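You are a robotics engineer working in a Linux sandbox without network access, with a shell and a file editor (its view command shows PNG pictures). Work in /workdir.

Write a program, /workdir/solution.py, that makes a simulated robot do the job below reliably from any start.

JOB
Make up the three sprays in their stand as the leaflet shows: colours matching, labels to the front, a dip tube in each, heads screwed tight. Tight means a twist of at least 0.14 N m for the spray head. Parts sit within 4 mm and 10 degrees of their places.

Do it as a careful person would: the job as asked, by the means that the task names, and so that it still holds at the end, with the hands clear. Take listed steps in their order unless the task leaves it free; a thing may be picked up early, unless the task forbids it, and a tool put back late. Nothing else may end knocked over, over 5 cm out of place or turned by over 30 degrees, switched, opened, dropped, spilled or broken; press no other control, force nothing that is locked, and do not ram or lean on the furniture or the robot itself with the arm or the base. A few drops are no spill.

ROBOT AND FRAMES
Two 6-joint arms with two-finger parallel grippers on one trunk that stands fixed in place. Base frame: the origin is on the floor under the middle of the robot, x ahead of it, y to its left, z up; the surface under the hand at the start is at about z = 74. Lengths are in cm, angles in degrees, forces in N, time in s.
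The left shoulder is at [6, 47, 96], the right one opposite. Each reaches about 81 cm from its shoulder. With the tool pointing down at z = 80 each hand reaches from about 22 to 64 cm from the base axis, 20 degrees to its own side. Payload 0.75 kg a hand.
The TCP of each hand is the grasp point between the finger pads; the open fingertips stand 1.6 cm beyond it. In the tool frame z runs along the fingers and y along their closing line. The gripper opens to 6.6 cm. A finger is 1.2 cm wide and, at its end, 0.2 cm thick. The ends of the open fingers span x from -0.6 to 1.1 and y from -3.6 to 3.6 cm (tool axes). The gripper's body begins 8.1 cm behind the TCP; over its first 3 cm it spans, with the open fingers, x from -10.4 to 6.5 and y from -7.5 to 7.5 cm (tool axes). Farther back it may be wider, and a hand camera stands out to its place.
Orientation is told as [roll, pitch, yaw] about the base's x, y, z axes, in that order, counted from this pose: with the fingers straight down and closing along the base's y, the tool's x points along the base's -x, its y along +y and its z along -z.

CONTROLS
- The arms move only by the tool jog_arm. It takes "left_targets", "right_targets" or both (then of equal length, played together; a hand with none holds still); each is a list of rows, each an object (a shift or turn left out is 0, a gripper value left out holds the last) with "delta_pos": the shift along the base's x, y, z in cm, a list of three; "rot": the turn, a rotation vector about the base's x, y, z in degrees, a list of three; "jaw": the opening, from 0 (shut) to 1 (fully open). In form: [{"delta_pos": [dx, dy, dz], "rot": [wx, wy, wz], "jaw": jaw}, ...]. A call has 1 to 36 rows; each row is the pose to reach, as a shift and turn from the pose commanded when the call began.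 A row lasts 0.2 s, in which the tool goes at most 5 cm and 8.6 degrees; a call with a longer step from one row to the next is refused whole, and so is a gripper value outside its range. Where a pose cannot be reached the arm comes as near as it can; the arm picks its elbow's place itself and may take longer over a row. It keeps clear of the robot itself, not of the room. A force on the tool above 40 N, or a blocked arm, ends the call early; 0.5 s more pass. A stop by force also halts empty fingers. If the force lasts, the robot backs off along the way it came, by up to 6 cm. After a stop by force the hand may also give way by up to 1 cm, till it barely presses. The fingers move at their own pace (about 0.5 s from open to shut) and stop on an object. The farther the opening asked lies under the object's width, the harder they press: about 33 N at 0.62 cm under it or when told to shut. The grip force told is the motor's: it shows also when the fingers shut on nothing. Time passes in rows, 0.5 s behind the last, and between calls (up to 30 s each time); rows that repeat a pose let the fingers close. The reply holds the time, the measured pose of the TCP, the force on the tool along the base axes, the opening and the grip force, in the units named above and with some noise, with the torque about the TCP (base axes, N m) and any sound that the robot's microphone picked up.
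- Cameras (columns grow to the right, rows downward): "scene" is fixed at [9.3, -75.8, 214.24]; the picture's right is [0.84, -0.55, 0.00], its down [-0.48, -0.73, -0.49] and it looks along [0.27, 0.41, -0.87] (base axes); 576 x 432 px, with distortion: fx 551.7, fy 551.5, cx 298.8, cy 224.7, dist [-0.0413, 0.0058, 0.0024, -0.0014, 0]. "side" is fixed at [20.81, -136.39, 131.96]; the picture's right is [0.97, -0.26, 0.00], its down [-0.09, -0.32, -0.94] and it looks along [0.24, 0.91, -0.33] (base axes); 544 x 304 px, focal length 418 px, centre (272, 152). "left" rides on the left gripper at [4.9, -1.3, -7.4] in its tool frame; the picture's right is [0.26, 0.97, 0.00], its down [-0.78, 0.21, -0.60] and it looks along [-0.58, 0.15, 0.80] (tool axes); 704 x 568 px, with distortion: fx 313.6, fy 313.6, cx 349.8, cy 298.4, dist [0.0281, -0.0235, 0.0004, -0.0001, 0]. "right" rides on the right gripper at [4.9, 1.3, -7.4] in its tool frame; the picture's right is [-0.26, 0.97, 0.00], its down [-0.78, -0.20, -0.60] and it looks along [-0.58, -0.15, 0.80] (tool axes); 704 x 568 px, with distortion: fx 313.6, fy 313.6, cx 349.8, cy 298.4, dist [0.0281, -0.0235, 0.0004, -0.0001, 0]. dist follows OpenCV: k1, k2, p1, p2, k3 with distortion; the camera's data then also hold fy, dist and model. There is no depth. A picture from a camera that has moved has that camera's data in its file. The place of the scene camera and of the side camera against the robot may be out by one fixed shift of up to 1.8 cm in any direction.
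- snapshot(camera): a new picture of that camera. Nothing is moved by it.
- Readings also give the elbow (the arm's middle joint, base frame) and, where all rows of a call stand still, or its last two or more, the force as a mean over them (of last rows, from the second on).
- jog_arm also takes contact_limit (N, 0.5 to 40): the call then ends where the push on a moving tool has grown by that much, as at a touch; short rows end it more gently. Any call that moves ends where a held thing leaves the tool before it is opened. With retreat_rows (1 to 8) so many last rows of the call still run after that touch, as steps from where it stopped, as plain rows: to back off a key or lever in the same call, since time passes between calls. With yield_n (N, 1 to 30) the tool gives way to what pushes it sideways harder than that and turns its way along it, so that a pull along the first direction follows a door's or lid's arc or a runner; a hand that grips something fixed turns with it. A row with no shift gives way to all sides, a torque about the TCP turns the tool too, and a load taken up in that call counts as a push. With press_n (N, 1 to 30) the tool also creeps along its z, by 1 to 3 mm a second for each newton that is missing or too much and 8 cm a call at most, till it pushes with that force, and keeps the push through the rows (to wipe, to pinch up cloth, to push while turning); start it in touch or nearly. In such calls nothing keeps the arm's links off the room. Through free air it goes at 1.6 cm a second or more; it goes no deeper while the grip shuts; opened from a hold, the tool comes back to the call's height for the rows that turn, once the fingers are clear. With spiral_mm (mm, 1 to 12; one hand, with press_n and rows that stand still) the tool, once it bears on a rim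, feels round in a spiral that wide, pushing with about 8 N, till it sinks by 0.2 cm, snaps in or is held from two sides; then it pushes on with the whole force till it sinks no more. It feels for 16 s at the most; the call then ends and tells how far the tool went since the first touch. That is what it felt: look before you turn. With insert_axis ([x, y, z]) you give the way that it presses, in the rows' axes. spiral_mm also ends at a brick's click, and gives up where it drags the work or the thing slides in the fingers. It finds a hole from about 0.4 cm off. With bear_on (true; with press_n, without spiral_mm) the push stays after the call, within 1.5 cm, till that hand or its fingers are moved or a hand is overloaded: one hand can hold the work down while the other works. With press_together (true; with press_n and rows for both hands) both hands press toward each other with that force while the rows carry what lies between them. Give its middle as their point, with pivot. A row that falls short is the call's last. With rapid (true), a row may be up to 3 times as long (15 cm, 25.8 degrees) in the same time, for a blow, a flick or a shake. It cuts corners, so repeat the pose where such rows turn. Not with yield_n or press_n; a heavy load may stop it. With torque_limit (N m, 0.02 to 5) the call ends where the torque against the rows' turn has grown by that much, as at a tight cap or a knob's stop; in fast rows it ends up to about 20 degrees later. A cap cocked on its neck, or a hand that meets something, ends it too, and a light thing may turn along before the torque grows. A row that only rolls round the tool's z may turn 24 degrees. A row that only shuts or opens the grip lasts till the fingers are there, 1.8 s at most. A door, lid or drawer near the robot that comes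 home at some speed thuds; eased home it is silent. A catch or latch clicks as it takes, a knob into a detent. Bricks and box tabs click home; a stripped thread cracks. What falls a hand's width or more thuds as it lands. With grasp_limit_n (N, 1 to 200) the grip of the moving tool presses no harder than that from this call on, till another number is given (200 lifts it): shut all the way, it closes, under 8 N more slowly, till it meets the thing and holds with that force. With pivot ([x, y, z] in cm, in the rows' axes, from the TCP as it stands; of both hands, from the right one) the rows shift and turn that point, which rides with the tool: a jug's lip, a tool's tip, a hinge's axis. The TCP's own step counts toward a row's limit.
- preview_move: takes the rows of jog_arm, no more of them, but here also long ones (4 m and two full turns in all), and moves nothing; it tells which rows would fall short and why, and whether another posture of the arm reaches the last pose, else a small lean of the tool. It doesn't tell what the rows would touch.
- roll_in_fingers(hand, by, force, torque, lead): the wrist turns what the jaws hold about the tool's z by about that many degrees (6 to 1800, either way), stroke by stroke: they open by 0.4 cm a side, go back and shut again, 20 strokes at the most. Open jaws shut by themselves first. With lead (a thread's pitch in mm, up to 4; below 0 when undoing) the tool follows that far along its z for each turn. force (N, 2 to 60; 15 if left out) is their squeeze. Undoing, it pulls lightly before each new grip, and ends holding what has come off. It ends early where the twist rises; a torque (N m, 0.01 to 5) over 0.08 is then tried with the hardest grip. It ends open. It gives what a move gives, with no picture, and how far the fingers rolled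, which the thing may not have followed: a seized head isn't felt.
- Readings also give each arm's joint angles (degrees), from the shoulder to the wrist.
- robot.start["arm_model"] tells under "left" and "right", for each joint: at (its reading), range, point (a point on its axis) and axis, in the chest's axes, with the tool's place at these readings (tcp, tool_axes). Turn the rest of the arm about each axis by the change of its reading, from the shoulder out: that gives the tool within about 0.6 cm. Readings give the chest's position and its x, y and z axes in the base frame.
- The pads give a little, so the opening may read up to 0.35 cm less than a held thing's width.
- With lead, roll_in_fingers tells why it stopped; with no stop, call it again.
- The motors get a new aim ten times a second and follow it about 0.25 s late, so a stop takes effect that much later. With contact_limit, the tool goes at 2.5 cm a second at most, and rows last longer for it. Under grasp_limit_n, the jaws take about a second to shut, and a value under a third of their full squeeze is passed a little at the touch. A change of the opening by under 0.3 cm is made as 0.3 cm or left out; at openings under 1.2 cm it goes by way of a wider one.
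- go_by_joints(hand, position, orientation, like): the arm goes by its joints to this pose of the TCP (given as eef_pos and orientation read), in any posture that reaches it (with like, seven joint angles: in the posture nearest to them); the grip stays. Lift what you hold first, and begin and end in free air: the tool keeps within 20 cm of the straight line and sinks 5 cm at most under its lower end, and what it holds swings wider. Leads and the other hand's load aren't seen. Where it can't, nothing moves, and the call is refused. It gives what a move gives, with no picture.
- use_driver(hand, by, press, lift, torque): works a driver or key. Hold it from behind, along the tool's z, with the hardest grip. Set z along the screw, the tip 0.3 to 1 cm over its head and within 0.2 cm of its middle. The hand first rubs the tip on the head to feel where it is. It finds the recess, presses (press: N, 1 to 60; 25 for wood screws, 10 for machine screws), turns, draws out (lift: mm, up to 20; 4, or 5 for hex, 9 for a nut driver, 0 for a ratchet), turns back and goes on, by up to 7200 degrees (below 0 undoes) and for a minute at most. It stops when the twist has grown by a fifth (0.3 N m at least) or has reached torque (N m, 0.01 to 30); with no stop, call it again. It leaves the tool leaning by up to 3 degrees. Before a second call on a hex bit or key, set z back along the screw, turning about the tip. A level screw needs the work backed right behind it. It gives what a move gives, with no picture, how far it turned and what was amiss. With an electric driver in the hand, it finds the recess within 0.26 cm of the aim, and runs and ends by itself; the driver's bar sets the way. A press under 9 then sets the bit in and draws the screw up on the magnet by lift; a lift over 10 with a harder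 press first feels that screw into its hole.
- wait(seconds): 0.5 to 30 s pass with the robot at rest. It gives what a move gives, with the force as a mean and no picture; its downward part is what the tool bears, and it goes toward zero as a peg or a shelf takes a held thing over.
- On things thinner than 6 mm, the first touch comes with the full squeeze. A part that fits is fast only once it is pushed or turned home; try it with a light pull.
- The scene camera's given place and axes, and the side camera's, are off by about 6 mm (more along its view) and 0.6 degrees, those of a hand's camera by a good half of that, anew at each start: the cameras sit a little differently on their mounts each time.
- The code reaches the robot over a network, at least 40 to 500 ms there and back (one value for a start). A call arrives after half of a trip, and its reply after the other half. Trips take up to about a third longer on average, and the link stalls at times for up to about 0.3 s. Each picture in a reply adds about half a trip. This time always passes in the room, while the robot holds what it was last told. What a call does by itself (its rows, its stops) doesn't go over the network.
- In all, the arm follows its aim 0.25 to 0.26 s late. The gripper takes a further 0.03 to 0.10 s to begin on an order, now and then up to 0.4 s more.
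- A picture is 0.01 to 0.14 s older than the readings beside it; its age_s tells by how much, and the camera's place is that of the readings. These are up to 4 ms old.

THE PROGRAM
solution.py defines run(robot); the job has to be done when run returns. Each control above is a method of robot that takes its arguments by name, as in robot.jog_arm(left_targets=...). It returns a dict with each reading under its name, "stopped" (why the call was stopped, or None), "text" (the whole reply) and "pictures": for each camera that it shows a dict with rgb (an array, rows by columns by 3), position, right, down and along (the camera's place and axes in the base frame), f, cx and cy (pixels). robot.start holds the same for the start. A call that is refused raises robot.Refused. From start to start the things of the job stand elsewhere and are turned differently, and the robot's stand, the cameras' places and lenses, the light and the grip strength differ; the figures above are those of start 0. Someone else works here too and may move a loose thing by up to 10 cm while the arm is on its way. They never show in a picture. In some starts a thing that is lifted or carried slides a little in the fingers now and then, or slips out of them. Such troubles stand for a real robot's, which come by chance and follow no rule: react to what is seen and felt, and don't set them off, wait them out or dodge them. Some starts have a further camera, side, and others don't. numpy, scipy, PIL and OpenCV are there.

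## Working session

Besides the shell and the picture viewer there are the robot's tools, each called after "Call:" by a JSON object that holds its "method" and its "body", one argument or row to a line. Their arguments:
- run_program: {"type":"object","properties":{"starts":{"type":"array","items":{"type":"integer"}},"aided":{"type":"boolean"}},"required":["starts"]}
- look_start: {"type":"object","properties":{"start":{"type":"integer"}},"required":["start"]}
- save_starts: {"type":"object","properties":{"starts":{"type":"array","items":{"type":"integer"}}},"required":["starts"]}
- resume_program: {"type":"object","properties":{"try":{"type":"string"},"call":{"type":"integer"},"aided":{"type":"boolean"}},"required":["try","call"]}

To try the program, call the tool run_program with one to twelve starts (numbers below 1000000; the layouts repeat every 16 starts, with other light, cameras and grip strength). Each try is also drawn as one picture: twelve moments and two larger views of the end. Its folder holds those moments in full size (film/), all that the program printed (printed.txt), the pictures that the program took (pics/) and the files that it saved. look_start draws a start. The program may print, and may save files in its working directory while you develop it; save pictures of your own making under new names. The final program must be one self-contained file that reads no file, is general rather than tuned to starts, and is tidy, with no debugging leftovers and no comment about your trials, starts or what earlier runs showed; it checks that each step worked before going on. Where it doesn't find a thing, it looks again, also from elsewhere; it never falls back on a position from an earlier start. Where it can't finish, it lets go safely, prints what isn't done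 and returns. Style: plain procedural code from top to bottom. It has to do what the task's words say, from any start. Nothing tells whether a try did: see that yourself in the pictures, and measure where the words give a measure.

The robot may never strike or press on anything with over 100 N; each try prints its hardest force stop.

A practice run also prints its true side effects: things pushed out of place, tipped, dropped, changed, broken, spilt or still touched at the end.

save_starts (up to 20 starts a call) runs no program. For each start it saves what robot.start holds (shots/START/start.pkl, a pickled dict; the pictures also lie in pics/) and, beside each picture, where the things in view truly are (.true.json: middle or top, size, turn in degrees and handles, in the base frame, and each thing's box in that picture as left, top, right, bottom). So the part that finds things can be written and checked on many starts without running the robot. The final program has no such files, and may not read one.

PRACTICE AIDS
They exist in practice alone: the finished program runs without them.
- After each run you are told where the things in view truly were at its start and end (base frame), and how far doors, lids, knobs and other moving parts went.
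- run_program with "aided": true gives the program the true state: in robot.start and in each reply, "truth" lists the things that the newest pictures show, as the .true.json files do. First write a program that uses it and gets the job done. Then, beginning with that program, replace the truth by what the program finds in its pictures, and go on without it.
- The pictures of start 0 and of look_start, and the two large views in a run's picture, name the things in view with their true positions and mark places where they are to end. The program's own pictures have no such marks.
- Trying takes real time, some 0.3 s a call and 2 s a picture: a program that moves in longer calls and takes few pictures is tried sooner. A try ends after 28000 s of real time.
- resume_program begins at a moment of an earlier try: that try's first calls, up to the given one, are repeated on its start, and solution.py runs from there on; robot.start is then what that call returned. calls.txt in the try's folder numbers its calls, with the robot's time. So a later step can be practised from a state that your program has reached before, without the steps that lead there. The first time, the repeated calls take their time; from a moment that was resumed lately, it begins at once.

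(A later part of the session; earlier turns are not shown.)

```bash
cd /workdir; cat src/p8_job.py src/p6s_survey.py
```

```text
# ---------------------------------------------------------------- drawing the stand closer
# The heads are screwed on from straight above by the right hand, and the tubes come from the left one,
# so every pocket has to be within the right hand's reach and one of them within the left hand's too.

# Places on the table are complex numbers here: the stand is its middle and the direction from blue to pink.

POCKETS = np.array([-PITCH, 0, PITCH])
FOOTPRINT = np.r_[np.linspace(-15.8, 15.8, 10) - 4j, np.linspace(-15.8, 15.8, 10) + 4j, -15.8, 15.8]
WAYS = np.exp(1j * np.radians(np.arange(0, 360, 15)))
LENGTHS = np.arange(0, 25, 2.0)


def stand_place():
    return flat(world("stand")[:3, 3]), flat(world("stand")[:3, 0])


def stand_poses(middles, alongs):
    poses = turn(2, np.angle(alongs, deg=True))
    poses[..., :3, 3] = np.stack([middles.real, middles.imag, np.full(middles.shape, TABLE)], -1)
    return poses


def overreach(middles, alongs):
    """By how much a stand lies beyond easy reach."""
    left, right = (abs(np.multiply.outer(POCKETS, alongs) + middles - flat(SHOULDER[hand])) for hand in HANDS)
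    return np.max([right.max(0) - 53.5, 28 - right.min(0), left.min(0) - 56], 0).clip(0)


def pulls(middles, alongs, free):
    """Where stands go when pulled by a pocket, by stand, pocket, way and length, and whether they stay on the bare table.

    Pulled at an end, a stand trails behind the hand like a cart; pulled in the middle, it keeps its direction."""
    pockets = POCKETS[:, None, None]
    along, trail = alongs[:, None, None] + 0 * pockets[..., 0] * WAYS, []
    for _ in LENGTHS:
        trail.append(along)
        for _ in range(2):
            along = along + np.sign(pockets[..., 0]) * WAYS / 21
            along = along / abs(along)
    trail = np.stack(trail, -1)
    hitches = middles[:, None, None, None] + pockets * trail[..., :1] + WAYS[:, None] * LENGTHS
    points = (hitches - pockets * trail)[..., None] + trail[..., None] * FOOTPRINT - flat(CELLS[0])
    spare = ndimage.map_coordinates(free, [points.real, points.imag], order=1)
    good = (spare >= np.minimum(spare[..., :1, :] - 0.4 + 0.1 * LENGTHS[:, None], 1.5)).all(-1)
    good &= (np.sign(pockets) * WAYS[:, None] / trail).real > -0.3
    return hitches - pockets * trail, trail, hitches, np.logical_and.accumulate(good, -1)


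def pull_grips(pocket):
    return shift(POCKETS[pocket]) @ grips("stand")[HOLDS["stand"]["fits"]]


def pull_efforts(poses, good):
    """The cost of the pulls of one stand, by pocket, way, length, hand and grip."""
    costs = np.full((*good.shape, 2, 22), np.inf)
    for pocket, side in itertools.product(range(3), range(2)):
        options, hand = pull_grips(pocket), HANDS[side]
        fit_to_begin = np.isfinite(effort(hand, poses[pocket, 0, 0] @ options, 0, ["stand"]))
        chosen = good[pocket, :, :, None] & fit_to_begin
        tools = (poses[pocket, :, :, None] @ options)[chosen]
        costs[pocket, :, :, side][chosen] = effort(hand, tools, 0, ["stand"]) + 3 * ramp(np.nan_to_num(posture(hand, tools)[:, 2]), 70, 30)
    return np.maximum.accumulate(costs, 2) + np.tile(TILTS[:11] / 30, 2) ** 2


def plan_pull():
    """The first of up to three pulls that bring the stand within reach, and the overreach that is left after all."""
    balls = np.vstack([apply(world(name), nodes[name]["balls"][:, :3]) for name in things() if "stand" not in lineage(name)] + [[0, 0, 99]])
    from_things = cdist(CELLS[:, :2], balls[::3, :2]).min(1).reshape(CHART_SIZE)
    free = np.minimum(state["free"], from_things - 1)
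    middles, alongs = (np.array([number]) for number in stand_place())
    spent, firsts, best = np.zeros(1), None, (4 * overreach(middles, alongs)[0], None, middles[0], alongs[0])
    for _ in range(3):
        middles, alongs, hitches, good = pulls(middles, alongs, free)
        if firsts is None:
            poses = stand_poses(middles[0], alongs[0])
            efforts = pull_efforts(poses, good[0])
            costs, firsts = efforts.min((-1, -2))[None], np.arange(good.size)
        else:
            far = np.min([np.maximum.accumulate(abs(hitches - flat(SHOULDER[hand])), -1) for hand in HANDS], 0)
            near = np.minimum.accumulate(from_things[cells_at(np.stack([hitches.real, hitches.imag], -1))], -1)
            costs = np.where(good & (far < 64), 1 + 5 * ramp(far, 52, 64) + 4 * ramp(near, 12, 5), np.inf)
            firsts = np.repeat(firsts, good[0].size)
        costs = costs + spent[:, None, None, None] + 3 + LENGTHS * np.array([0.12, 0.25, 0.12])[:, None, None]
        kept = (np.isfinite(costs) & (LENGTHS > 2)).ravel()
        if not kept.any():
            break
        middles, alongs, spent, firsts = (values.ravel()[kept] for values in (middles, alongs, costs, firsts))
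        beyond = overreach(middles, alongs)
        k = (spent + 4 * beyond).argmin()
        if spent[k] + 4 * beyond[k] < best[0]:
            best = spent[k] + 4 * beyond[k], firsts[k], middles[k], alongs[k]
        order = np.argsort(spent + 0.5 * beyond)
        rounded = np.rint([middles.real / 2.5, middles.imag / 2.5, np.angle(alongs, deg=True) / 10])[:, order]
        order = order[np.sort(np.unique(rounded, axis=1, return_index=True)[1])[:200]]
        middles, alongs, spent, firsts = middles[order], alongs[order], spent[order], firsts[order]
    plan = {"cost": best[0], "left": overreach(*best[2:]), "end": best[2:], "path": None}
    if best[1] is not None:
        pocket, way, length = np.unravel_index(best[1], poses.shape[:3])
        side, grip = divmod(efforts[pocket, way, length].argmin(), 22)
        plan.update(hand=HANDS[side], grip=pull_grips(pocket)[grip], pocket=pocket, path=poses[pocket, way, :length + 1])
    return plan


def pull(hand, grip, pocket, path):
    """Draw the stand along a path by one of its pockets; the soft arm trails, so it aims ahead by what it falls short."""
    grasp(hand, "stand", "stand", grip)
    hitch, in_hand = np.array([POCKETS[pocket], 0, 0, 1]), inv(world(hand)) @ world("stand")
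    tools, lead = path @ inv(path[0]) @ world(hand), np.zeros(3)
    for poses in [tools[1:]] + [tools[-1:]] * 3:
        stop = follow(hand, shift(*lead) @ poses, 0.7, touch=True)
        short = (tools[-1] - world(hand))[:3, 3] * (1, 1, 0)
        note("pulled", short, state["reading"][hand + "_ft_force"], finger_gap(hand), stop)
        lead += short
        if stop or norm(short) < 0.8 or norm(lead) > 6 or not is_holding(hand, "stand"):
            break
    reached = world(hand) @ in_hand @ hitch
    pose = path[norm(path @ hitch - reached, axis=1).argmin()]
    relax(hand)
    set_fingers(hand, OPEN)
    reset_node("stand", None, shift(*(reached - pose @ hitch)[:2]) @ pose, np.zeros(6))
    unsettle("stand", world("stand") @ shift(POCKETS[pocket]), (0.1, 0.1, 4, 0.6, 0.4, 0.03))
    draw_back(hand)
    go_and_see([hand], apply(world("stand"), (0, 0, 2)), range(0, 360, 30), (50, 65), ["stand"])
    if not seen(look(hand), "stand"):
        raise Trouble("the stand is not where it was pulled to")


def draw_stand_closer():
    """Make one pull, or clear a bottle out of the stand's way. Returns whether anything could be done."""
    plan = plan_pull()
    if in_hand():
        return plan["path"] is not None and set_aside(in_hand()[0])
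    loose = [name for name in things("bottle") if not nodes[name]["parent"]]
    loose.sort(key=lambda name: abs(flat(middle(name)) - stand_place()[0]))
    for names in [[name] for name in loose] + [loose] if plan["left"] > 1 else []:
        memory = remember()
        for name in names:
            nodes[name]["found"] = False
        without = plan_pull()
        recall(memory)
        if without["cost"] < plan["cost"] - 5 and without["path"] is not None:
            poses = np.array([*without["path"], stand_poses(*without["end"])])
            swept = flat(poses[:, None, :3, 3]) + flat(poses[:, None, :3, 0]) * FOOTPRINT
            leg = plan_aside(names[0], swept.ravel())
            if leg[0] < LAST_RESORT:
                carry(names[0], leg)
                return True
    if plan["path"] is not None:
        note("pull", plan["hand"], plan["pocket"], len(plan["path"]), plan["path"][0][:2, 3], "to", plan["path"][-1][:2, 3],
             "yaw %.0f cost %.1f left %.1f tilt %.0f" % (heading(plan["path"][-1][:3, 0]), plan["cost"], plan["left"], lean(-plan["grip"][:3, 2])))
        pull(plan["hand"], plan["grip"], plan["pocket"], plan["path"])
    return plan["path"] is not None


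# ---------------------------------------------------------------- the job

def read_front(name):
    """Look at a face of a bottle or of the stand until it is clear which one is its front."""
    for _ in range(3):
        if abs(nodes[name]["front"]) < 0.5 and nodes[name]["parent"] not in HANDS:
            pose = world(name)
            upright = lean(pose[:3, 2]) < 45
            bearings = heading(pose[:3, 1]) + np.add.outer((0, 180), (-35, -18, 0, 18, 35)).ravel() + state["chance"].uniform(-8, 8)
            hand = go_and_see(HANDS, apply(pose, (0, 0, 6)), bearings, (25, 35, 45) if upright else (55, 70), family(name))
            if hand and missed(look(hand), name):
                raise Trouble("the %s is not where it was" % name)
    if nodes[name]["front"] < 0:
        flip(name)


def in_hand():
    return [held(hand) for hand in HANDS if held(hand)]


def set_aside(name):
    """Stand a held thing on the table. Returns whether there was a place for it."""
    leg = plan_aside(name, stand_place()[0] + stand_place()[1] * FOOTPRINT)
    if np.isfinite(leg[0]):
        carry(name, leg)
    return np.isfinite(leg[0])


def bottle_is_set(name):
    return name in things() and nodes[name]["parent"] == "stand" and (nodes[name]["pose"][0, 0] * nodes[name]["front"] >= 0 or has_tube(name))


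def has_tube(bottle):
    return any(nodes[name]["parent"] == bottle for name in things("tube"))


def head_is_set(name):
    """Whether a head is on its thread, or sits on its bottle turned as it has to be when the screwing begins."""
    node = nodes[name]
    return node["parent"] == node["colour"] + " bottle" and (node["turned"] != 0 or abs(difference(HEAD_START, node["pose"])[2]) < 5)


def open_moves():
    """The things that may be put into a seat now, with these seats: bottles, then tubes, then heads, from the right."""
    bottles = sorted(things("bottle"), key=lambda name: -norm(apply(world("stand"), seats(name)[0][1][:3, 3]) - SHOULDER["left"]))
    moves = [(name, *seats(name)[0]) for name in bottles if not bottle_is_set(name)]
    for k, bottle in enumerate(bottles):
        if not moves and not has_tube(bottle):
            moves = [(name, bottle, TUBE_SEAT) for name in things("tube") if nodes[name]["parent"] not in bottles[:k]]
    heads = [(nodes[bottle]["colour"] + " head", bottle, HEAD_START) for bottle in bottles]
    return moves or [move for move in heads if not (head_is_set(move[0]) and nodes[move[0]]["tight"])]


def next_step():
    """Do the next thing that the job needs. Returns False when nothing is left."""
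    lost = [name for name in nodes if "kind" in nodes[name] and name not in things()]
    if lost:
        raise Trouble("the %s is not to be seen" % lost[0])
    read_front("stand")
    moves = open_moves()
    if not moves:
        return False
    if overreach(*stand_place()) > 2 and draw_stand_closer():
        return True
    moves = [move for move in moves if move[0] in in_hand() or not in_hand()]
    if not moves:
        return set_aside(in_hand()[0])
    legs = {}
    for name, parent, pose in moves:
        kind = nodes[name]["kind"]
        if kind == "head" and head_is_set(name):
            tighten(name)
            return True
        if kind == "bottle":
            read_front(name)
        legs[name] = plan_carry(name, parent, pose)
        if kind != "tube" and legs[name][0] < LAST_RESORT:
            break
    carry(*min(legs.items(), key=lambda item: item[1][0]))
    return True


def get_clear():
    """After trouble: keep what is still held, forget what has slipped, and draw the empty hands back."""
    take_reading(state["robot"].wait(seconds=0.5))
    for hand in HANDS:
        if held(hand) and not is_holding(hand, held(hand)):
            nodes[held(hand)].update(found=False, parent=None)
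        if not held(hand) and finger_gap(hand) < 6.4:
            set_fingers(hand, OPEN)
        if not held(hand) and world(hand)[2, 3] < 98 and clearance(hand, joints(hand), hand_balls(OPEN), alone=True) < 2.5:
            draw_back(hand)


def not_done():
    faults = []
    for colour in COLOURS:
        bottle, head = colour + " bottle", colour + " head"
        if not bottle_is_set(bottle):
            faults.append("the %s is not in its pocket with its label to the front" % bottle)
        if not has_tube(bottle):
            faults.append("the %s has no dip tube" % bottle)
        if head not in things() or not head_is_set(head) or not nodes[head]["tight"]:
            faults.append("the %s is not screwed tight" % head)
        elif head_error(head) > 10:
            faults.append("the %s is turned from its place" % head)
    return faults


def work(robot):
    add_thing("stand", "stand")
    for k, colour in enumerate(COLOURS):
        add_thing(colour + " bottle", "bottle", colour)
        add_thing(colour + " head", "head", colour)
        add_thing("dip tube %d" % (k + 1), "tube")
    troubles = (Trouble, robot.Refused, np.linalg.LinAlgError)
    steps = 0
    for _ in range(16):
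        try:
            get_clear()
            survey()
            before = steps
            while steps < 80 and next_step():
                steps += 1
            if steps == before:
                break
        except troubles as trouble:
            note("TROUBLE", trouble)
    for hand in HANDS:
        try:
            if held(hand):
                set_aside(held(hand))
            park(hand)
        except troubles as trouble:
            note("TROUBLE", trouble)
    faults = not_done()
    print("Not done: " + "; ".join(faults) + "." if faults else "The three sprays are made up.")


# ---------------------------------------------------------------- finding things

SURVEY = {"left": ((40, 44, 109, -90), (28, 36, 107, -20), (34, 26, 109, -65), (33, 15, 109, 0)),
          "right": ((34, -55, 104, 90), (27, -42, 106, 10), (30, -28, 108, 35), (34, -15, 109, 20))}
# The ways in which a thing can rest, over the table top, and how far its tilt and height may differ from them.
RESTS = {"stand": [(EYE, 0.1, 0.03)],
         "bottle": [(shift(z=0.7), 0.7, 0.4), (shift(z=2) @ turn(0, 90), 3, 0.3), (shift(z=3) @ turn(1, 90), 3, 0.3)],
         "head": [(shift(z=2.2), 0.7, 0.15), (shift(z=0.3), 1, 0.4)] + [(shift(z=1.8) @ turn(0, side), 5, 0.4) for side in (95, -95)],
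         "tube": [(shift(z=0.8), 1, 0.1), (shift(z=0.4) @ turn(0, 86), 3, 0.4)]}


def add_thing(name, kind, colour=None):
    parts = shape_of(kind, colour)
    paint = colour or ("grey" if kind == "stand" else "white")
    add_node(name, None, EYE, np.ones(6), kind=kind, colour=colour, paint=paint, parts=parts, balls=shape_balls(parts),
             skin=shape_skin(parts, paint), found=False, front=0, turned=0.0, way=1, tight=False, undone=False)


def filled(view, polygons, margin):
    mask = np.zeros(view["image"].shape[:2], np.uint8)
    for polygon in polygons:
        cv2.fillConvexPoly(mask, np.int32(np.clip(polygon, -20000, 20000)), 1)
    return cv2.dilate(mask, np.ones((2 * margin + 1,) * 2, np.uint8)) > 0


def evidence(view, paint):
    """For each pixel, from 1 where it shows a thing of this paint that is not yet known, to -1 where it shows the table."""
    like, bare, others = likeness(paint, view["image"]), likeness("table or wood", view["image"]), screens(view)
    if paint == "white":
        like = np.clip(like - 2 * ramp(cv2.blur(like, (61, 61)), 0.15, 0.4), 0, 1)
    if paint == "grey":
        top = cv2.findNonZero(cv2.erode(np.uint8(bare > 0.5), np.ones((9, 9), np.uint8)))
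        like = like * filled(view, [] if top is None else [cv2.convexHull(top)], 4)
    out = like - (1 - like) * (0.25 + 0.75 * bare)
    out[filled(view, [polygon for _, _, polygon in others], 4) & (out < 0)] = 0
    out[filled(view, [polygon for piece, _, polygon in others if paint in (piece["paint"], "white", "grey")], 4)] = 0
    return np.pad(cv2.GaussianBlur(out, (0, 0), 1.5)[1:-1, 1:-1], 1)


def coverage(view, votes, skin, poses):
    """The sum of the votes under a shape, for each of its poses."""
    poses = (inv(world(view["camera"])) @ poses).astype(np.float32)
    points = poses[:, :3, :3] @ np.float32(skin[0].T) + poses[:, :3, 3:]
    depth = np.maximum(points[:, 2], 3)
    areas = np.maximum(-(poses[:, :3, :3] @ np.float32(skin[1].T) * points).sum(1), 0) / depth ** 3
    columns, rows = (np.clip(points[:, k] / depth * view["lens"][k, k] + view["lens"][k, 2] + 0.5, 0, votes.shape[1 - k] - 1).astype(int)
                     for k in (0, 1))
    return (votes[rows, columns] * areas).sum(1) * view["lens"][0, 0] ** 2


def search(view, votes, skin, rest):
    """The place and turn on the table at which a resting shape collects the most votes, or None."""
    chance, camera, count = state["chance"], world(view["camera"]), 1500
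    rows, columns = np.nonzero(votes > 0.5)
    if len(rows) < 25:
        return None
    rest = shift(*-apply(rest, skin[0].mean(0))[:2], TABLE) @ rest
    pixels = chance.choice(np.c_[columns, rows, np.ones(len(rows))], count)
    rays = pixels @ inv(view["lens"]).T @ camera[:3, :3].T
    yaws, anchors = chance.uniform(0, 360, count), apply(rest, chance.choice(skin[0], count))
    hits = camera[:3, 3] + rays * (anchors[:, 2:] - camera[2, 3]) / np.minimum(rays[:, 2:], -0.01)
    guesses = np.c_[(hits - (turn(2, yaws)[:, :3, :3] @ anchors[:, :, None])[:, :, 0])[:, :2], yaws]
    for spread in (1.2, 0.7, 0.4, 0.2, 0):
        guesses = guesses[(abs(guesses[:, :2] - (41, -10)) < (22, 66)).all(1)]
        if not len(guesses):
            return None
        poses = turn(2, guesses[:, 2]) @ rest
        poses[:, :2, 3] += guesses[:, :2]
        scores = coverage(view, votes, skin, poses)
        guesses = np.repeat(guesses[np.argsort(-scores)[:15]], 20, 0)
        guesses += chance.normal(size=guesses.shape) * spread * (1, 1, 15) * (np.arange(len(guesses)) % 20 > 0)[:, None]
    return poses[scores.argmax()] if scores.max() > 20 else None


def support(name, views, reach=36):
    """Track a thing through views. Returns by how many its outline points found outnumber those missed."""
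    balance = 0
    for view in views:
        take_reading(view["reading"])
        result = track(view, name, reach)
        if result:
            balance += result["good"] * (result["surprise"] < 6) - result["missed"]
    return balance


def seats(name):
    """The places that a thing is made for and that are free, as the parent and the pose in it."""
    kind, colour = nodes[name]["kind"], nodes[name]["colour"]
    if kind == "bottle" and "stand" in things():
        return [("stand", shift((COLOURS.index(colour) - 1) * PITCH, 0, POCKET_FLOOR))]
    standing = [bottle for bottle in things("bottle") if nodes[bottle]["parent"] == "stand"]
    if kind == "tube":
        return [(bottle, TUBE_SEAT) for bottle in standing if family(bottle) == [bottle]]
    return [(bottle, shift(z=HEAD_LOOSE)) for bottle in standing if kind == "head" and nodes[bottle]["colour"] == colour]


def find(name, views):
    """Search views for a thing, and keep the guess that all of them bear out best."""
    nodes[name].update(found=False, front=0)
    before, guesses, best = remember(), [], (25, None)
    for view in views:
        take_reading(view["reading"])
        votes, memory = evidence(view, nodes[name]["paint"]), remember()
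        for rest, tilt, height in RESTS[nodes[name]["kind"]]:
            pose = search(view, votes, nodes[name]["skin"], rest)
            if pose is not None:
                reset_node(name, None, pose, np.zeros(6))
                unsettle(name, shift(*middle(name)), (tilt, tilt, 15, 3, 3, height))
                nodes[name]["found"] = True
                guesses.append((support(name, [view], 9), view, remember()))
                recall(memory)
    guesses = sorted((guess for guess in guesses if guess[0] > 0), key=lambda guess: -guess[0])[:5]
    for parent, pose in seats(name):
        for yaw in range(0, 360, 30) if nodes[name]["kind"] == "head" else [0]:
            reset_node(name, parent, pose @ turn(2, yaw), (1, 1, 10, 0.15, 0.15, 0.3 if nodes[name]["kind"] == "head" else 0.05))
            nodes[name]["found"] = True
            guesses.append((0, {"hand": "right"}, remember()))
    for balance, first, memory in guesses:
        recall(memory)
        balance += support(name, sorted((view for view in views if view is not first), key=lambda view: view["hand"] != first["hand"]))
        balance *= 1.5 if nodes[name]["parent"] else 1
        if balance > best[0]:
            best = balance, remember()
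    recall(best[1] or before)


def chart(views):
    """Map where the table is bare, and how high boards and the leaflet stand on it."""
    bare, low, white = np.zeros((3, len(CELLS)), bool)
    for view in views:
        take_reading(view["reading"])
        pixels, shown = locate(view, CELLS)
        image, hidden = cv2.blur(view["image"], (3, 3)), filled(view, [polygon for _, _, polygon in screens(view)], 2)
        shown[shown] = ~hidden[tuple(np.int32(pixels[shown, ::-1].T))]
        for cells, paint in ((bare, "table"), (low, "table or wood"), (white, "white")):
            cells[shown] |= likeness(paint, sample(image, pixels[shown])) > 0.8
    bare, low, white = (cells.reshape(CHART_SIZE) for cells in (bare, low, white))
    bare, low = ndimage.binary_opening(bare, np.ones((2, 2))), ndimage.binary_opening(low, np.ones((3, 3)))
    within = (CELLS[:, 0] > 45).reshape(CHART_SIZE) & (low.sum(0) > 8)
    leaflet = ndimage.binary_opening(ndimage.binary_closing(white & within, np.ones((5, 5))) & ~low, np.ones((4, 4)))
    heights = ndimage.maximum_filter(np.minimum(2.2 * np.cumsum(leaflet, 0), 28), 3)
    for board in patches(ndimage.binary_opening(low & ~bare, np.ones((2, 2)))):
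        heights = np.maximum(heights, 0.8 * board)
    free = next(patches(bare), bare) & (heights == 0)
    state.update(heights=heights, free=ndimage.distance_transform_edt(np.pad(free, 1))[1:-1, 1:-1] - 0.5)


def patches(cells):
    """The large connected patches of cells, the largest first, each filled out to its convex hull."""
    labels = ndimage.label(cells)[0]
    sizes = np.bincount(labels.ravel())[1:]
    for label in np.argsort(-sizes)[:(sizes > 25).sum()] + 1:
        hull = cv2.convexHull(cv2.findNonZero(np.uint8(labels == label)))
        yield cv2.fillConvexPoly(np.zeros(CHART_SIZE, np.uint8), hull, 1) > 0


def take_stock(views):
    """Find the things that are not known, or that the views show to be no longer where they were."""
    reading, names = state["reading"], [name for kind in KINDS for name in nodes if nodes[name].get("kind") == kind]
    for name in names:
        if name in things() and nodes[name]["parent"] not in HANDS:
            memory = remember()
            loosen(name, 2, 0.3)
            if support(name, views) < (-30 if nodes[name]["parent"] else -5):
                recall(memory)
                nodes[name]["found"] = False
    for name in names:
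        if not nodes[name]["found"]:
            find(name, views)
            if nodes[name]["front"] < 0:
                flip(name)
    chart(views)
    take_reading(reading)


def survey():
    """Look over the table with both hands; from somewhat other places each time."""
    views = []
    for hand in HANDS:
        park(OTHER[hand])
        for place in SURVEY[hand]:
            *place, yaw = place + state["chance"].uniform(-1, 1, 4) * (3, 5, 1, 20) * ramp(state["surveys"], 0, 3)
            pose = shift(*place) @ turn(2, yaw) @ DOWN
            q = posture(hand, pose)
            if leeway(q) > 0 and clearance(hand, q, np.vstack([hand_balls(OPEN)] + carried(hand))) > 1.5 and route(hand, q):
                travel(hand, pose)
                views.append(photograph(hand))
    state["surveys"] += 1
    take_stock(views)
```

```bash
cd /workdir; ls runs | tail -14; cat dev/n.sh; dev/n.sh 021_start63 | grep -n "" | sed -n 1,140p | cut -c1-220
```

```text
019_start55
020_start55
021_start60
021_start61
021_start62
021_start63
021_start67
021_start68
021_start69
021_start70
021_start73
021_start74
021_start85
021_start89
#!/bin/bash
grep -v '^    [a-z~^]\|^Traceback\|^<run_path\|^$\|^ *[~^]*$' /workdir/runs/$1/notes.txt | sed 's/  File "solution.py", line [0-9]*, in /   in /' | awk '/^   in /{printf "%s", $2"<"; p=1; next} p{print ""; p=0} {print}'
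1:c27 t39 pull right 1 8 [41.83 -7.71] to [ 28.31 -11.34] yaw -97 cost 6.6 left 0.0 tilt 0
2:   #8 c30 r aim<grasp<pull<draw_stand_closer: s(294 0.79 1.1) gh(62 0.96 0.3) ph(15 1.00 0.3)
3:   #9 c34 r aim<grasp<pull<draw_stand_closer: s(329 0.57 1.2) gh(16 1.00 0.1)
4:c36 t76 pulled [-1.7   0.38 -0.  ] [20.3, 10.3, -6.9] 5.0 None
5:c37 t78 pulled [ 0.11  0.35 -0.  ] [19.0, 7.2, -10.8] 4.98 None
6:   #10 c43 r pull<draw_stand_closer: s(265 0.73 2.7) bh(25 1.00 0.3) gh(28 1.00 0.2) ph(17 0.87 0.2)
7:   #11 c46 l read_front: bb(102 0.73 0.7) gb(79 0.97 0.7) pb(134 0.74 0.5) dt1(28 0.44 0.1) dt2(65 0.83 0.4)
8:c46 t88 carry pink bottle left bottle to None [40. -6.] cost 6.8 tilt 22
9:   #12 c50 l aim<grasp<pick: bb(58 0.57 0.4) gb(110 0.93 0.2) pb(53 0.98 0.5) dt1(91 0.90 0.7)
10:   #13 c55 l aim<grasp<pick: bb(71 0.58 0.8) gb(152 0.97 0.3) pb(86 1.00 0.2) dt1(130 0.83 0.5)
11:   #14 c58 l aim<grasp<pick: bb(70 0.66 0.4) gb(152 0.93 0.4) pb(79 0.96 0.4) dt1(117 0.89 0.5) dt3(12 0.91 0.9)
12:   #15 c62 l pick: bb(85 0.74 0.4) gb(47 0.85 0.2) pb(67 0.91 2.2) dt1(64 0.89 0.3) dt3(34 0.94 0.1)
13:   #16 c66 l lower<place: s(105 0.96 1.4) pb(67 0.84 0.9)
14:   #17 c69 r aim<lower<place: s(119 0.92 1.0) bb(27 1.00 0.5) pb(83 1.00 1.0)
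15:   #18 c71 l aim<lower<place: s(104 0.95 0.6) pb(64 0.88 1.2)
16:   #19 c74 r aim<lower<place: s(118 0.93 0.6) bb(22 1.00 0.3) pb(80 1.00 0.8)
17:   #20 c76 l aim<lower<place: s(106 0.91 0.8) pb(66 0.91 0.5)
18:   #21 c80 r lower<place: s(119 0.92 0.4) bb(23 1.00 0.3) pb(87 1.00 1.4)
19:   #22 c82 l lower<place: s(104 0.94 0.6) pb(61 0.84 0.9)
20:c82 t148 lowered pink bottle [ 0.19  0.25 -0.27  0.08 -0.14 -0.03]
21:        true [40.7, -6.0, 81.1] y1.0 t1 z[74.0, 88.3] | est-true [-0.59 -0.16 -0.03] y-1.3 t0.3
22:   #23 c87 l place: s(172 0.91 0.8) pb(51 1.00 1.0)
23:c87 t153 placed pink bottle [0.   0.08 0.04 0.03 0.08 0.  ]
24:        true [40.7, -5.8, 81.1] y1.0 t0 z[74.0, 88.2] | est-true [-0.66 -0.12  0.  ] y-1.0 t0.1
25:c87 t153 carry pink bottle right bottle to stand [11.2  0. ] cost 0.0 tilt 0
26:   #24 c91 r aim<grasp<pick: s(77 0.95 0.6) bb(29 0.90 0.7) pb(63 1.00 1.3)
27:   #25 c95 r aim<grasp<pick: s(80 0.94 0.4) pb(89 1.00 0.9)
28:   #26 c99 r pick: s(79 0.95 0.8) bb(25 0.96 0.7) pb(70 0.59 1.6)
29:   #27 c102 r lower<place: s(95 0.66 0.8) pb(66 0.85 0.9) bh(11 0.90 0.2)
30:   #28 c105 l aim<lower<place: s(283 0.91 1.6) pb(49 1.00 1.0) gh(24 0.96 0.3)
31:   #29 c107 r aim<lower<place: s(99 0.70 0.6) pb(65 0.85 0.8) bh(11 0.84 0.0)
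32:   #30 c111 l aim<lower<place: s(282 0.91 0.5) pb(56 0.96 0.4) gh(22 0.95 0.2)
33:   #31 c113 r aim<lower<place: s(100 0.75 0.7) pb(64 0.86 0.4)
34:   #32 c117 l aim<lower<place: s(279 0.91 1.7) pb(55 0.93 0.9) gh(23 0.96 0.5)
35:   #33 c119 r aim<lower<place: s(100 0.76 0.5) pb(64 0.86 0.5)
36:   #34 c124 l lower<place: s(266 0.91 1.5) pb(24 0.67 0.4) gh(25 0.96 0.4)
37:   #35 c126 r lower<place: s(119 0.71 0.2) pb(64 0.81 0.8) bh(10 0.89 0.3)
38:c126 t203 lowered pink bottle [-0.05  0.07  0.09 -0.13  0.04 -0.29]
39:        true [26.6, -20.7, 82.4] y-103.0 t2 z[75.2, 89.6] | est-true [-0.69 -0.38 -0.38] y2.1 t0.1
40:   #36 c131 r place: s(112 0.71 0.6) pb(61 1.00 0.3) bh(50 0.95 0.4) gh(38 0.96 0.2) ph(38 0.97 0.3)
41:c131 t209 placed pink bottle [-0.04  0.01 -0.5   0.01  0.   -0.01]
42:        true [26.5, -20.9, 82.3] y-103.0 t0 z[75.2, 89.4] | est-true [-0.65 -0.3   0.01] y1.5 t0.1
43:c131 t209 carry green bottle left bottle to stand [0. 0.] cost 1.3 tilt -15
44:   #37 c135 l aim<grasp<pick: bb(12 1.00 0.2) gb(93 0.94 0.5) dt1(52 0.92 0.9) dt2(95 0.96 0.9) dt3(56 0.83 1.1)
45:   #38 c138 l aim<grasp<pick: gb(134 0.93 0.8) dt1(52 0.76 0.7) dt2(130 0.82 0.5) dt3(14 0.88 0.2)
46:   #39 c142 l pick: s(25 1.00 0.4) bb(18 1.00 0.3) gb(115 0.69 0.9) dt1(72 0.85 1.4) dt2(99 0.90 0.6) dt3(59 0.83 0.8)
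47:   #40 c145 l lower<place: s(180 0.86 0.9) gb(117 0.74 0.9) gh(27 0.93 0.4)
48:   #41 c148 r aim<lower<place: s(173 0.54 0.5) bb(32 1.00 0.2) gb(132 0.80 0.9) pb(106 0.99 0.7)
49:   #42 c150 l aim<lower<place: s(182 0.84 0.5) gb(115 0.74 1.6) gh(27 0.93 0.3)
50:   #43 c153 r aim<lower<place: s(174 0.52 0.5) bb(32 1.00 0.2) gb(133 0.79 1.1) pb(105 0.98 0.4)
51:   #44 c155 l aim<lower<place: s(171 0.74 0.5) gb(116 0.73 0.6) gh(30 0.93 0.5)
52:   #45 c159 r aim<lower<place: s(156 0.57 0.4) bb(32 1.00 0.2) gb(123 0.79 1.0) pb(105 1.00 0.3)
53:   #46 c161 l aim<lower<place: s(180 0.79 0.7) gb(119 0.75 0.6) gh(31 0.97 0.5)
54:   #47 c166 r lower<place: s(150 0.61 0.1) bb(32 1.00 0.2) gb(91 0.70 1.1) pb(106 0.99 0.4)
55:   #48 c168 l lower<place: s(203 0.83 0.9) gb(93 0.80 0.8) gh(47 0.96 0.3) ph(12 1.00 0.4)
56:c168 t262 lowered green bottle [ 0.19  0.41  0.13  0.13  0.15 -0.02]
57:        true [28.8, -10.2, 82.4] y-105.0 t1 z[75.2, 89.5] | est-true [-0.72 -0.19 -0.11] y4.1 t0.4
58:   #49 c173 l place: s(182 0.86 0.6) gb(78 0.99 1.0) pb(34 1.00 1.5) bh(36 0.94 0.5) gh(62 0.98 0.2) ph(33 0.94 0.2)
59:c173 t267 placed green bottle [ 0.19 -0.03 -1.1  -0.07  0.03  0.  ]
60:        true [28.8, -10.0, 82.3] y-104.0 t0 z[75.2, 89.4] | est-true [-0.78 -0.11  0.02] y1.9 t0.1
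61:c173 t267 carry blue bottle left bottle to stand [-11.2   0. ] cost 0.0 tilt 0
62:   #50 c177 l aim<grasp<pick: s(132 0.73 0.5) bb(62 1.00 0.5) gb(44 1.00 0.4) pb(31 1.00 1.0) bh(11 1.00 0.1) gh(14 0.92 0.2) dt3(29 0.95 0.7)
63:   #51 c180 l aim<grasp<pick: s(119 0.73 0.2) bb(87 0.84 0.2) gb(47 0.98 0.1) gh(9 0.71 0.1)
64:   #52 c184 l pick: s(44 0.55 0.3) bb(71 0.85 2.4) gb(18 1.00 0.3) dt3(28 0.90 0.2)
65:   #53 c187 l lower<place: s(127 0.75 1.1) bb(69 0.77 0.9) gb(51 1.00 0.3) pb(45 1.00 0.8) bh(30 0.93 0.5) gh(53 0.98 0.1) ph(26 1.00 0.2)
66:   #54 c190 r aim<lower<place: s(177 0.57 0.8) bb(79 1.00 1.0) gb(78 0.53 1.0) pb(36 0.86 0.0) dt2(17 0.79 1.3) dt3(6 0.80 0.2)
67:   #55 c192 l aim<lower<place: s(120 0.75 0.4) bb(73 0.56 0.7) gb(51 1.00 0.4) pb(45 1.00 0.4) bh(29 0.97 0.2) gh(51 0.98 0.1) ph(22 1.00 0.1)
68:   #56 c197 r aim<lower<place: s(168 0.61 0.4) bb(76 0.96 0.3) gb(77 0.48 1.1) pb(33 0.91 0.1) dt2(16 0.77 0.4) dt3(6 0.80 0.1)
69:   #57 c199 l aim<lower<place: s(131 0.78 0.4) bb(73 0.56 0.4) gb(55 1.00 0.4) pb(47 1.00 0.3) bh(27 1.00 0.3) gh(56 0.95 0.2) ph(22 1.00 0.1)
70:   #58 c204 r lower<place: s(165 0.57 0.6) bb(46 0.98 0.3) gb(77 0.69 1.0) pb(33 0.94 0.8) dt2(16 0.77 0.5) dt3(8 0.93 0.3)
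71:   #59 c206 l lower<place: s(144 0.79 0.8) bb(70 0.64 0.7) gb(70 1.00 0.7) pb(49 1.00 0.3) bh(14 0.96 0.2) gh(58 0.97 0.5) ph(22 1.00 0.2)
72:c206 t310 lowered blue bottle [-0.   -0.39 -0.    0.07  0.03  0.02]
73:        true [30.9, 0.9, 82.3] y-102.0 t0 z[75.2, 89.4] | est-true [-0.74 -0.09  0.04] y1.0 t0.4
74:   #60 c211 l place: s(218 0.69 0.6) bb(56 1.00 0.5) gb(55 0.98 0.2) pb(46 1.00 0.4) bh(26 0.98 0.1) gh(53 0.95 0.1) ph(20 0.97 0.1)
75:c211 t316 placed blue bottle [-0.09  0.03 -0.07  0.01 -0.01 -0.  ]
76:        true [30.9, 1.0, 82.3] y-102.0 t0 z[75.2, 89.4] | est-true [-0.78 -0.18  0.02] y0.9 t0.2
77:c211 t316 carry dip tube 3 left tube to blue bottle [0. 0.] cost 6.7 tilt -8
78:   #61 c215 l aim<grasp<pick: s(63 0.86 0.4) gh(24 1.00 0.1) ph(18 1.00 0.2) dt1(33 1.00 0.7) dt3(65 0.98 0.6)
79:   #62 c220 l aim<grasp<pick: s(65 0.48 0.5) gh(24 0.96 0.3) ph(18 1.00 0.2) dt1(34 1.00 0.2) dt3(87 0.93 0.6)
80:   #63 c224 l pick: s(81 0.94 0.7) bb(17 1.00 0.4) dt1(19 1.00 0.7) dt3(89 0.83 0.6)
81:   #64 c227 l lower<place: s(188 0.52 0.4) bb(25 1.00 0.3) gb(11 0.91 0.3) gh(19 1.00 0.2) dt3(88 0.84 0.4)
82:   #65 c230 r aim<lower<place: s(73 0.71 0.6) bb(54 0.96 0.5) gb(79 0.97 0.8) pb(20 1.00 0.8) dt3(190 0.41 1.2)
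83:   #66 c232 l aim<lower<place: s(189 0.52 0.6) bb(25 1.00 0.2) gb(11 0.91 0.1) dt3(92 0.86 0.8)
84:   #67 c235 r aim<lower<place: s(73 0.74 0.4) bb(54 0.96 0.1) gb(79 0.99 0.6) pb(19 1.00 0.5) dt3(194 0.28 2.2)
85:   #68 c237 l aim<lower<place: s(196 0.51 1.0) bb(27 1.00 0.4) gb(31 0.97 0.3) dt3(94 0.87 0.2)
86:   #69 c240 r aim<lower<place: s(73 0.71 0.3) bb(51 0.92 0.1) gb(79 0.99 0.5) pb(20 1.00 0.4) dt3(177 0.32 2.2)
87:   #70 c242 l aim<lower<place: s(189 0.49 0.8) bb(27 1.00 0.3) gb(15 1.00 0.1) dt3(91 0.86 0.2)
88:c243 t360 RETRY dip tube 3 13.056076854676263 1.07
89:   #71 c246 r aim<lower<place: s(73 0.71 0.3) bb(54 0.94 0.2) gb(79 0.99 0.5) pb(20 1.00 0.3) dt3(191 0.30 1.1)
90:   #72 c248 l aim<lower<place: s(187 0.50 0.7) bb(26 1.00 0.5) gb(22 0.91 0.3) dt3(94 0.82 0.3)
91:   #73 c251 r aim<lower<place: s(73 0.71 0.3) bb(51 0.92 0.2) gb(79 0.99 0.4) pb(20 1.00 0.3) dt3(179 0.40 1.9)
92:   #74 c253 l aim<lower<place: s(190 0.48 1.0) bb(27 1.00 0.5) gb(15 1.00 0.1) dt3(92 0.84 0.1)
93:c254 t370 RETRY dip tube 3 13.102246812591133 1.07
94:   #75 c257 r aim<lower<place: s(73 0.73 0.3) bb(54 0.94 0.2) gb(79 0.99 0.4) pb(20 1.00 0.3) dt3(193 0.34 0.8)
95:   #76 c259 l aim<lower<place: s(182 0.47 0.9) bb(27 1.00 0.6) gb(31 1.00 0.3) dt3(94 0.85 0.2)
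96:   #77 c262 r aim<lower<place: s(73 0.73 0.2) bb(51 0.92 0.2) gb(79 0.99 0.4) pb(19 1.00 0.2) dt3(177 0.40 2.3)
97:   #78 c264 l aim<lower<place: s(190 0.48 0.8) bb(28 0.96 0.4) gb(16 1.00 0.1) dt3(94 0.84 0.2)
98:c265 t381 RETRY dip tube 3 13.082857272378305 1.07
99:c266 t382 TROUBLE the dip tube 3 did not go into its seat
100:work<next_step<carry<place<lower<
101:c293 t426 carry dip tube 3 left tube to blue bottle [0. 0.] cost 7.0 tilt -8
102:   #87 c297 l lower<place: s(186 0.49 0.9) bb(26 1.00 0.7) gb(14 1.00 0.5) gh(19 1.00 0.3) ph(12 1.00 0.1) dt3(94 0.79 0.5)
103:   #88 c300 r aim<lower<place: s(72 0.68 0.8) bb(54 0.96 0.9) gb(77 1.00 0.7) pb(21 1.00 0.3) dt3(186 0.36 0.9)
104:   #89 c302 l aim<lower<place: s(189 0.49 0.6) bb(25 1.00 0.2) gb(14 1.00 0.2) dt3(93 0.84 0.1)
105:   #90 c306 r aim<lower<place: s(72 0.69 0.3) bb(50 0.94 0.2) gb(77 1.00 0.4) pb(21 1.00 0.1) dt3(179 0.39 2.1)
106:   #91 c308 l aim<lower<place: s(187 0.49 1.3) bb(26 1.00 0.8) gb(15 1.00 0.1) dt3(93 0.83 0.1)
107:c309 t452 RETRY dip tube 3 13.05303563839648 1.11
108:   #92 c312 r aim<lower<place: s(72 0.72 0.3) bb(54 0.96 0.2) gb(77 1.00 0.3) pb(21 1.00 0.1) dt3(189 0.39 1.0)
109:   #93 c314 l aim<lower<place: s(189 0.48 0.5) bb(27 1.00 0.2) gb(28 0.93 0.3) dt3(94 0.82 0.3)
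110:   #94 c317 r aim<lower<place: s(72 0.67 0.2) bb(50 0.92 0.2) gb(77 1.00 0.3) pb(20 1.00 0.0) dt3(176 0.41 2.6)
111:   #95 c319 l aim<lower<place: s(156 0.63 1.4) bb(27 1.00 0.2) gb(12 1.00 0.1) dt3(94 0.81 0.1)
112:c320 t463 RETRY dip tube 3 13.021998262305956 1.11
113:   #96 c323 r aim<lower<place: s(72 0.67 0.2) bb(54 0.96 0.2) gb(77 1.00 0.3) pb(20 1.00 0.0) dt3(188 0.37 0.8)
114:   #97 c325 l aim<lower<place: s(190 0.49 0.5) bb(27 1.00 0.3) gb(20 0.95 0.5) dt3(94 0.82 0.1)
115:   #98 c328 r aim<lower<place: s(72 0.69 0.2) bb(51 0.90 0.1) gb(77 1.00 0.3) pb(19 1.00 0.0) dt3(178 0.17 0.9)
116:   #99 c330 l aim<lower<place: s(189 0.48 0.6) bb(28 0.96 0.5) gb(15 1.00 0.1) dt3(94 0.81 0.2)
117:c331 t473 RETRY dip tube 3 12.976989211818335 1.11
118:c332 t474 TROUBLE the dip tube 3 did not go into its seat
119:work<next_step<carry<place<lower<
120:c359 t516 carry dip tube 3 left tube to blue bottle [0. 0.] cost 7.1 tilt -8
121:   #108 c363 l lower<place: s(189 0.50 0.8) bb(26 1.00 0.7) gb(18 1.00 0.4) gh(19 1.00 0.1) ph(12 1.00 0.1) dt3(94 0.75 0.2)
122:   #109 c366 r aim<lower<place: s(74 0.70 1.0) bb(54 0.96 0.7) gb(79 0.99 0.3) pb(21 1.00 0.2) dt3(183 0.33 1.1)
123:   #110 c368 l aim<lower<place: s(191 0.49 0.3) bb(26 1.00 0.2) gb(17 1.00 0.1) dt3(93 0.82 0.2)
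124:   #111 c371 r aim<lower<place: s(72 0.67 0.3) bb(50 0.92 0.2) gb(79 0.99 0.2) pb(21 1.00 0.1) dt3(178 0.40 2.2)
125:   #112 c373 l aim<lower<place: s(150 0.61 0.6) bb(27 1.00 0.1) dt3(94 0.83 0.1)
126:c374 t541 RETRY dip tube 3 13.063741682023675 1.11
127:   #113 c377 r aim<lower<place: s(72 0.67 0.3) bb(54 0.96 0.1) gb(79 0.99 0.2) pb(21 1.00 0.1) dt3(190 0.24 1.3)
128:   #114 c379 l aim<lower<place: s(185 0.50 0.6) bb(25 1.00 0.3) gb(15 0.93 0.1) dt3(91 0.83 0.2)
129:   #115 c382 r aim<lower<place: s(72 0.65 0.2) bb(50 0.92 0.1) gb(79 0.99 0.2) pb(21 1.00 0.1) dt3(176 0.38 2.2)
130:   #116 c384 l aim<lower<place: s(150 0.62 0.3) bb(27 1.00 0.1) dt3(90 0.80 0.2)
131:c385 t552 RETRY dip tube 3 13.013974017090334 1.11
132:   #117 c388 r aim<lower<place: s(72 0.71 0.2) bb(54 0.96 0.1) gb(79 0.99 0.2) pb(21 1.00 0.0) dt3(189 0.36 1.0)
133:   #118 c390 l aim<lower<place: s(189 0.49 0.2) bb(26 1.00 0.3) gb(20 1.00 0.3) dt3(92 0.81 0.1)
134:   #119 c393 r aim<lower<place: s(72 0.61 0.2) bb(50 0.92 0.1) gb(79 0.99 0.2) pb(21 1.00 0.0) dt3(174 0.45 2.6)
135:   #120 c395 l aim<lower<place: s(150 0.64 1.0) bb(26 1.00 0.5) dt3(89 0.83 0.1)
136:c396 t562 RETRY dip tube 3 13.020056861741452 1.11
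137:c397 t563 TROUBLE the dip tube 3 did not go into its seat
138:work<next_step<carry<place<lower<
139:c424 t607 carry dip tube 3 left tube to blue bottle [0. 0.] cost 7.3 tilt -8
140:   #129 c428 l lower<place: s(184 0.51 0.7) bb(25 1.00 0.6) gb(12 1.00 0.6) gh(20 1.00 0.2) ph(11 1.00 0.1) dt3(89 0.79 0.3)
```

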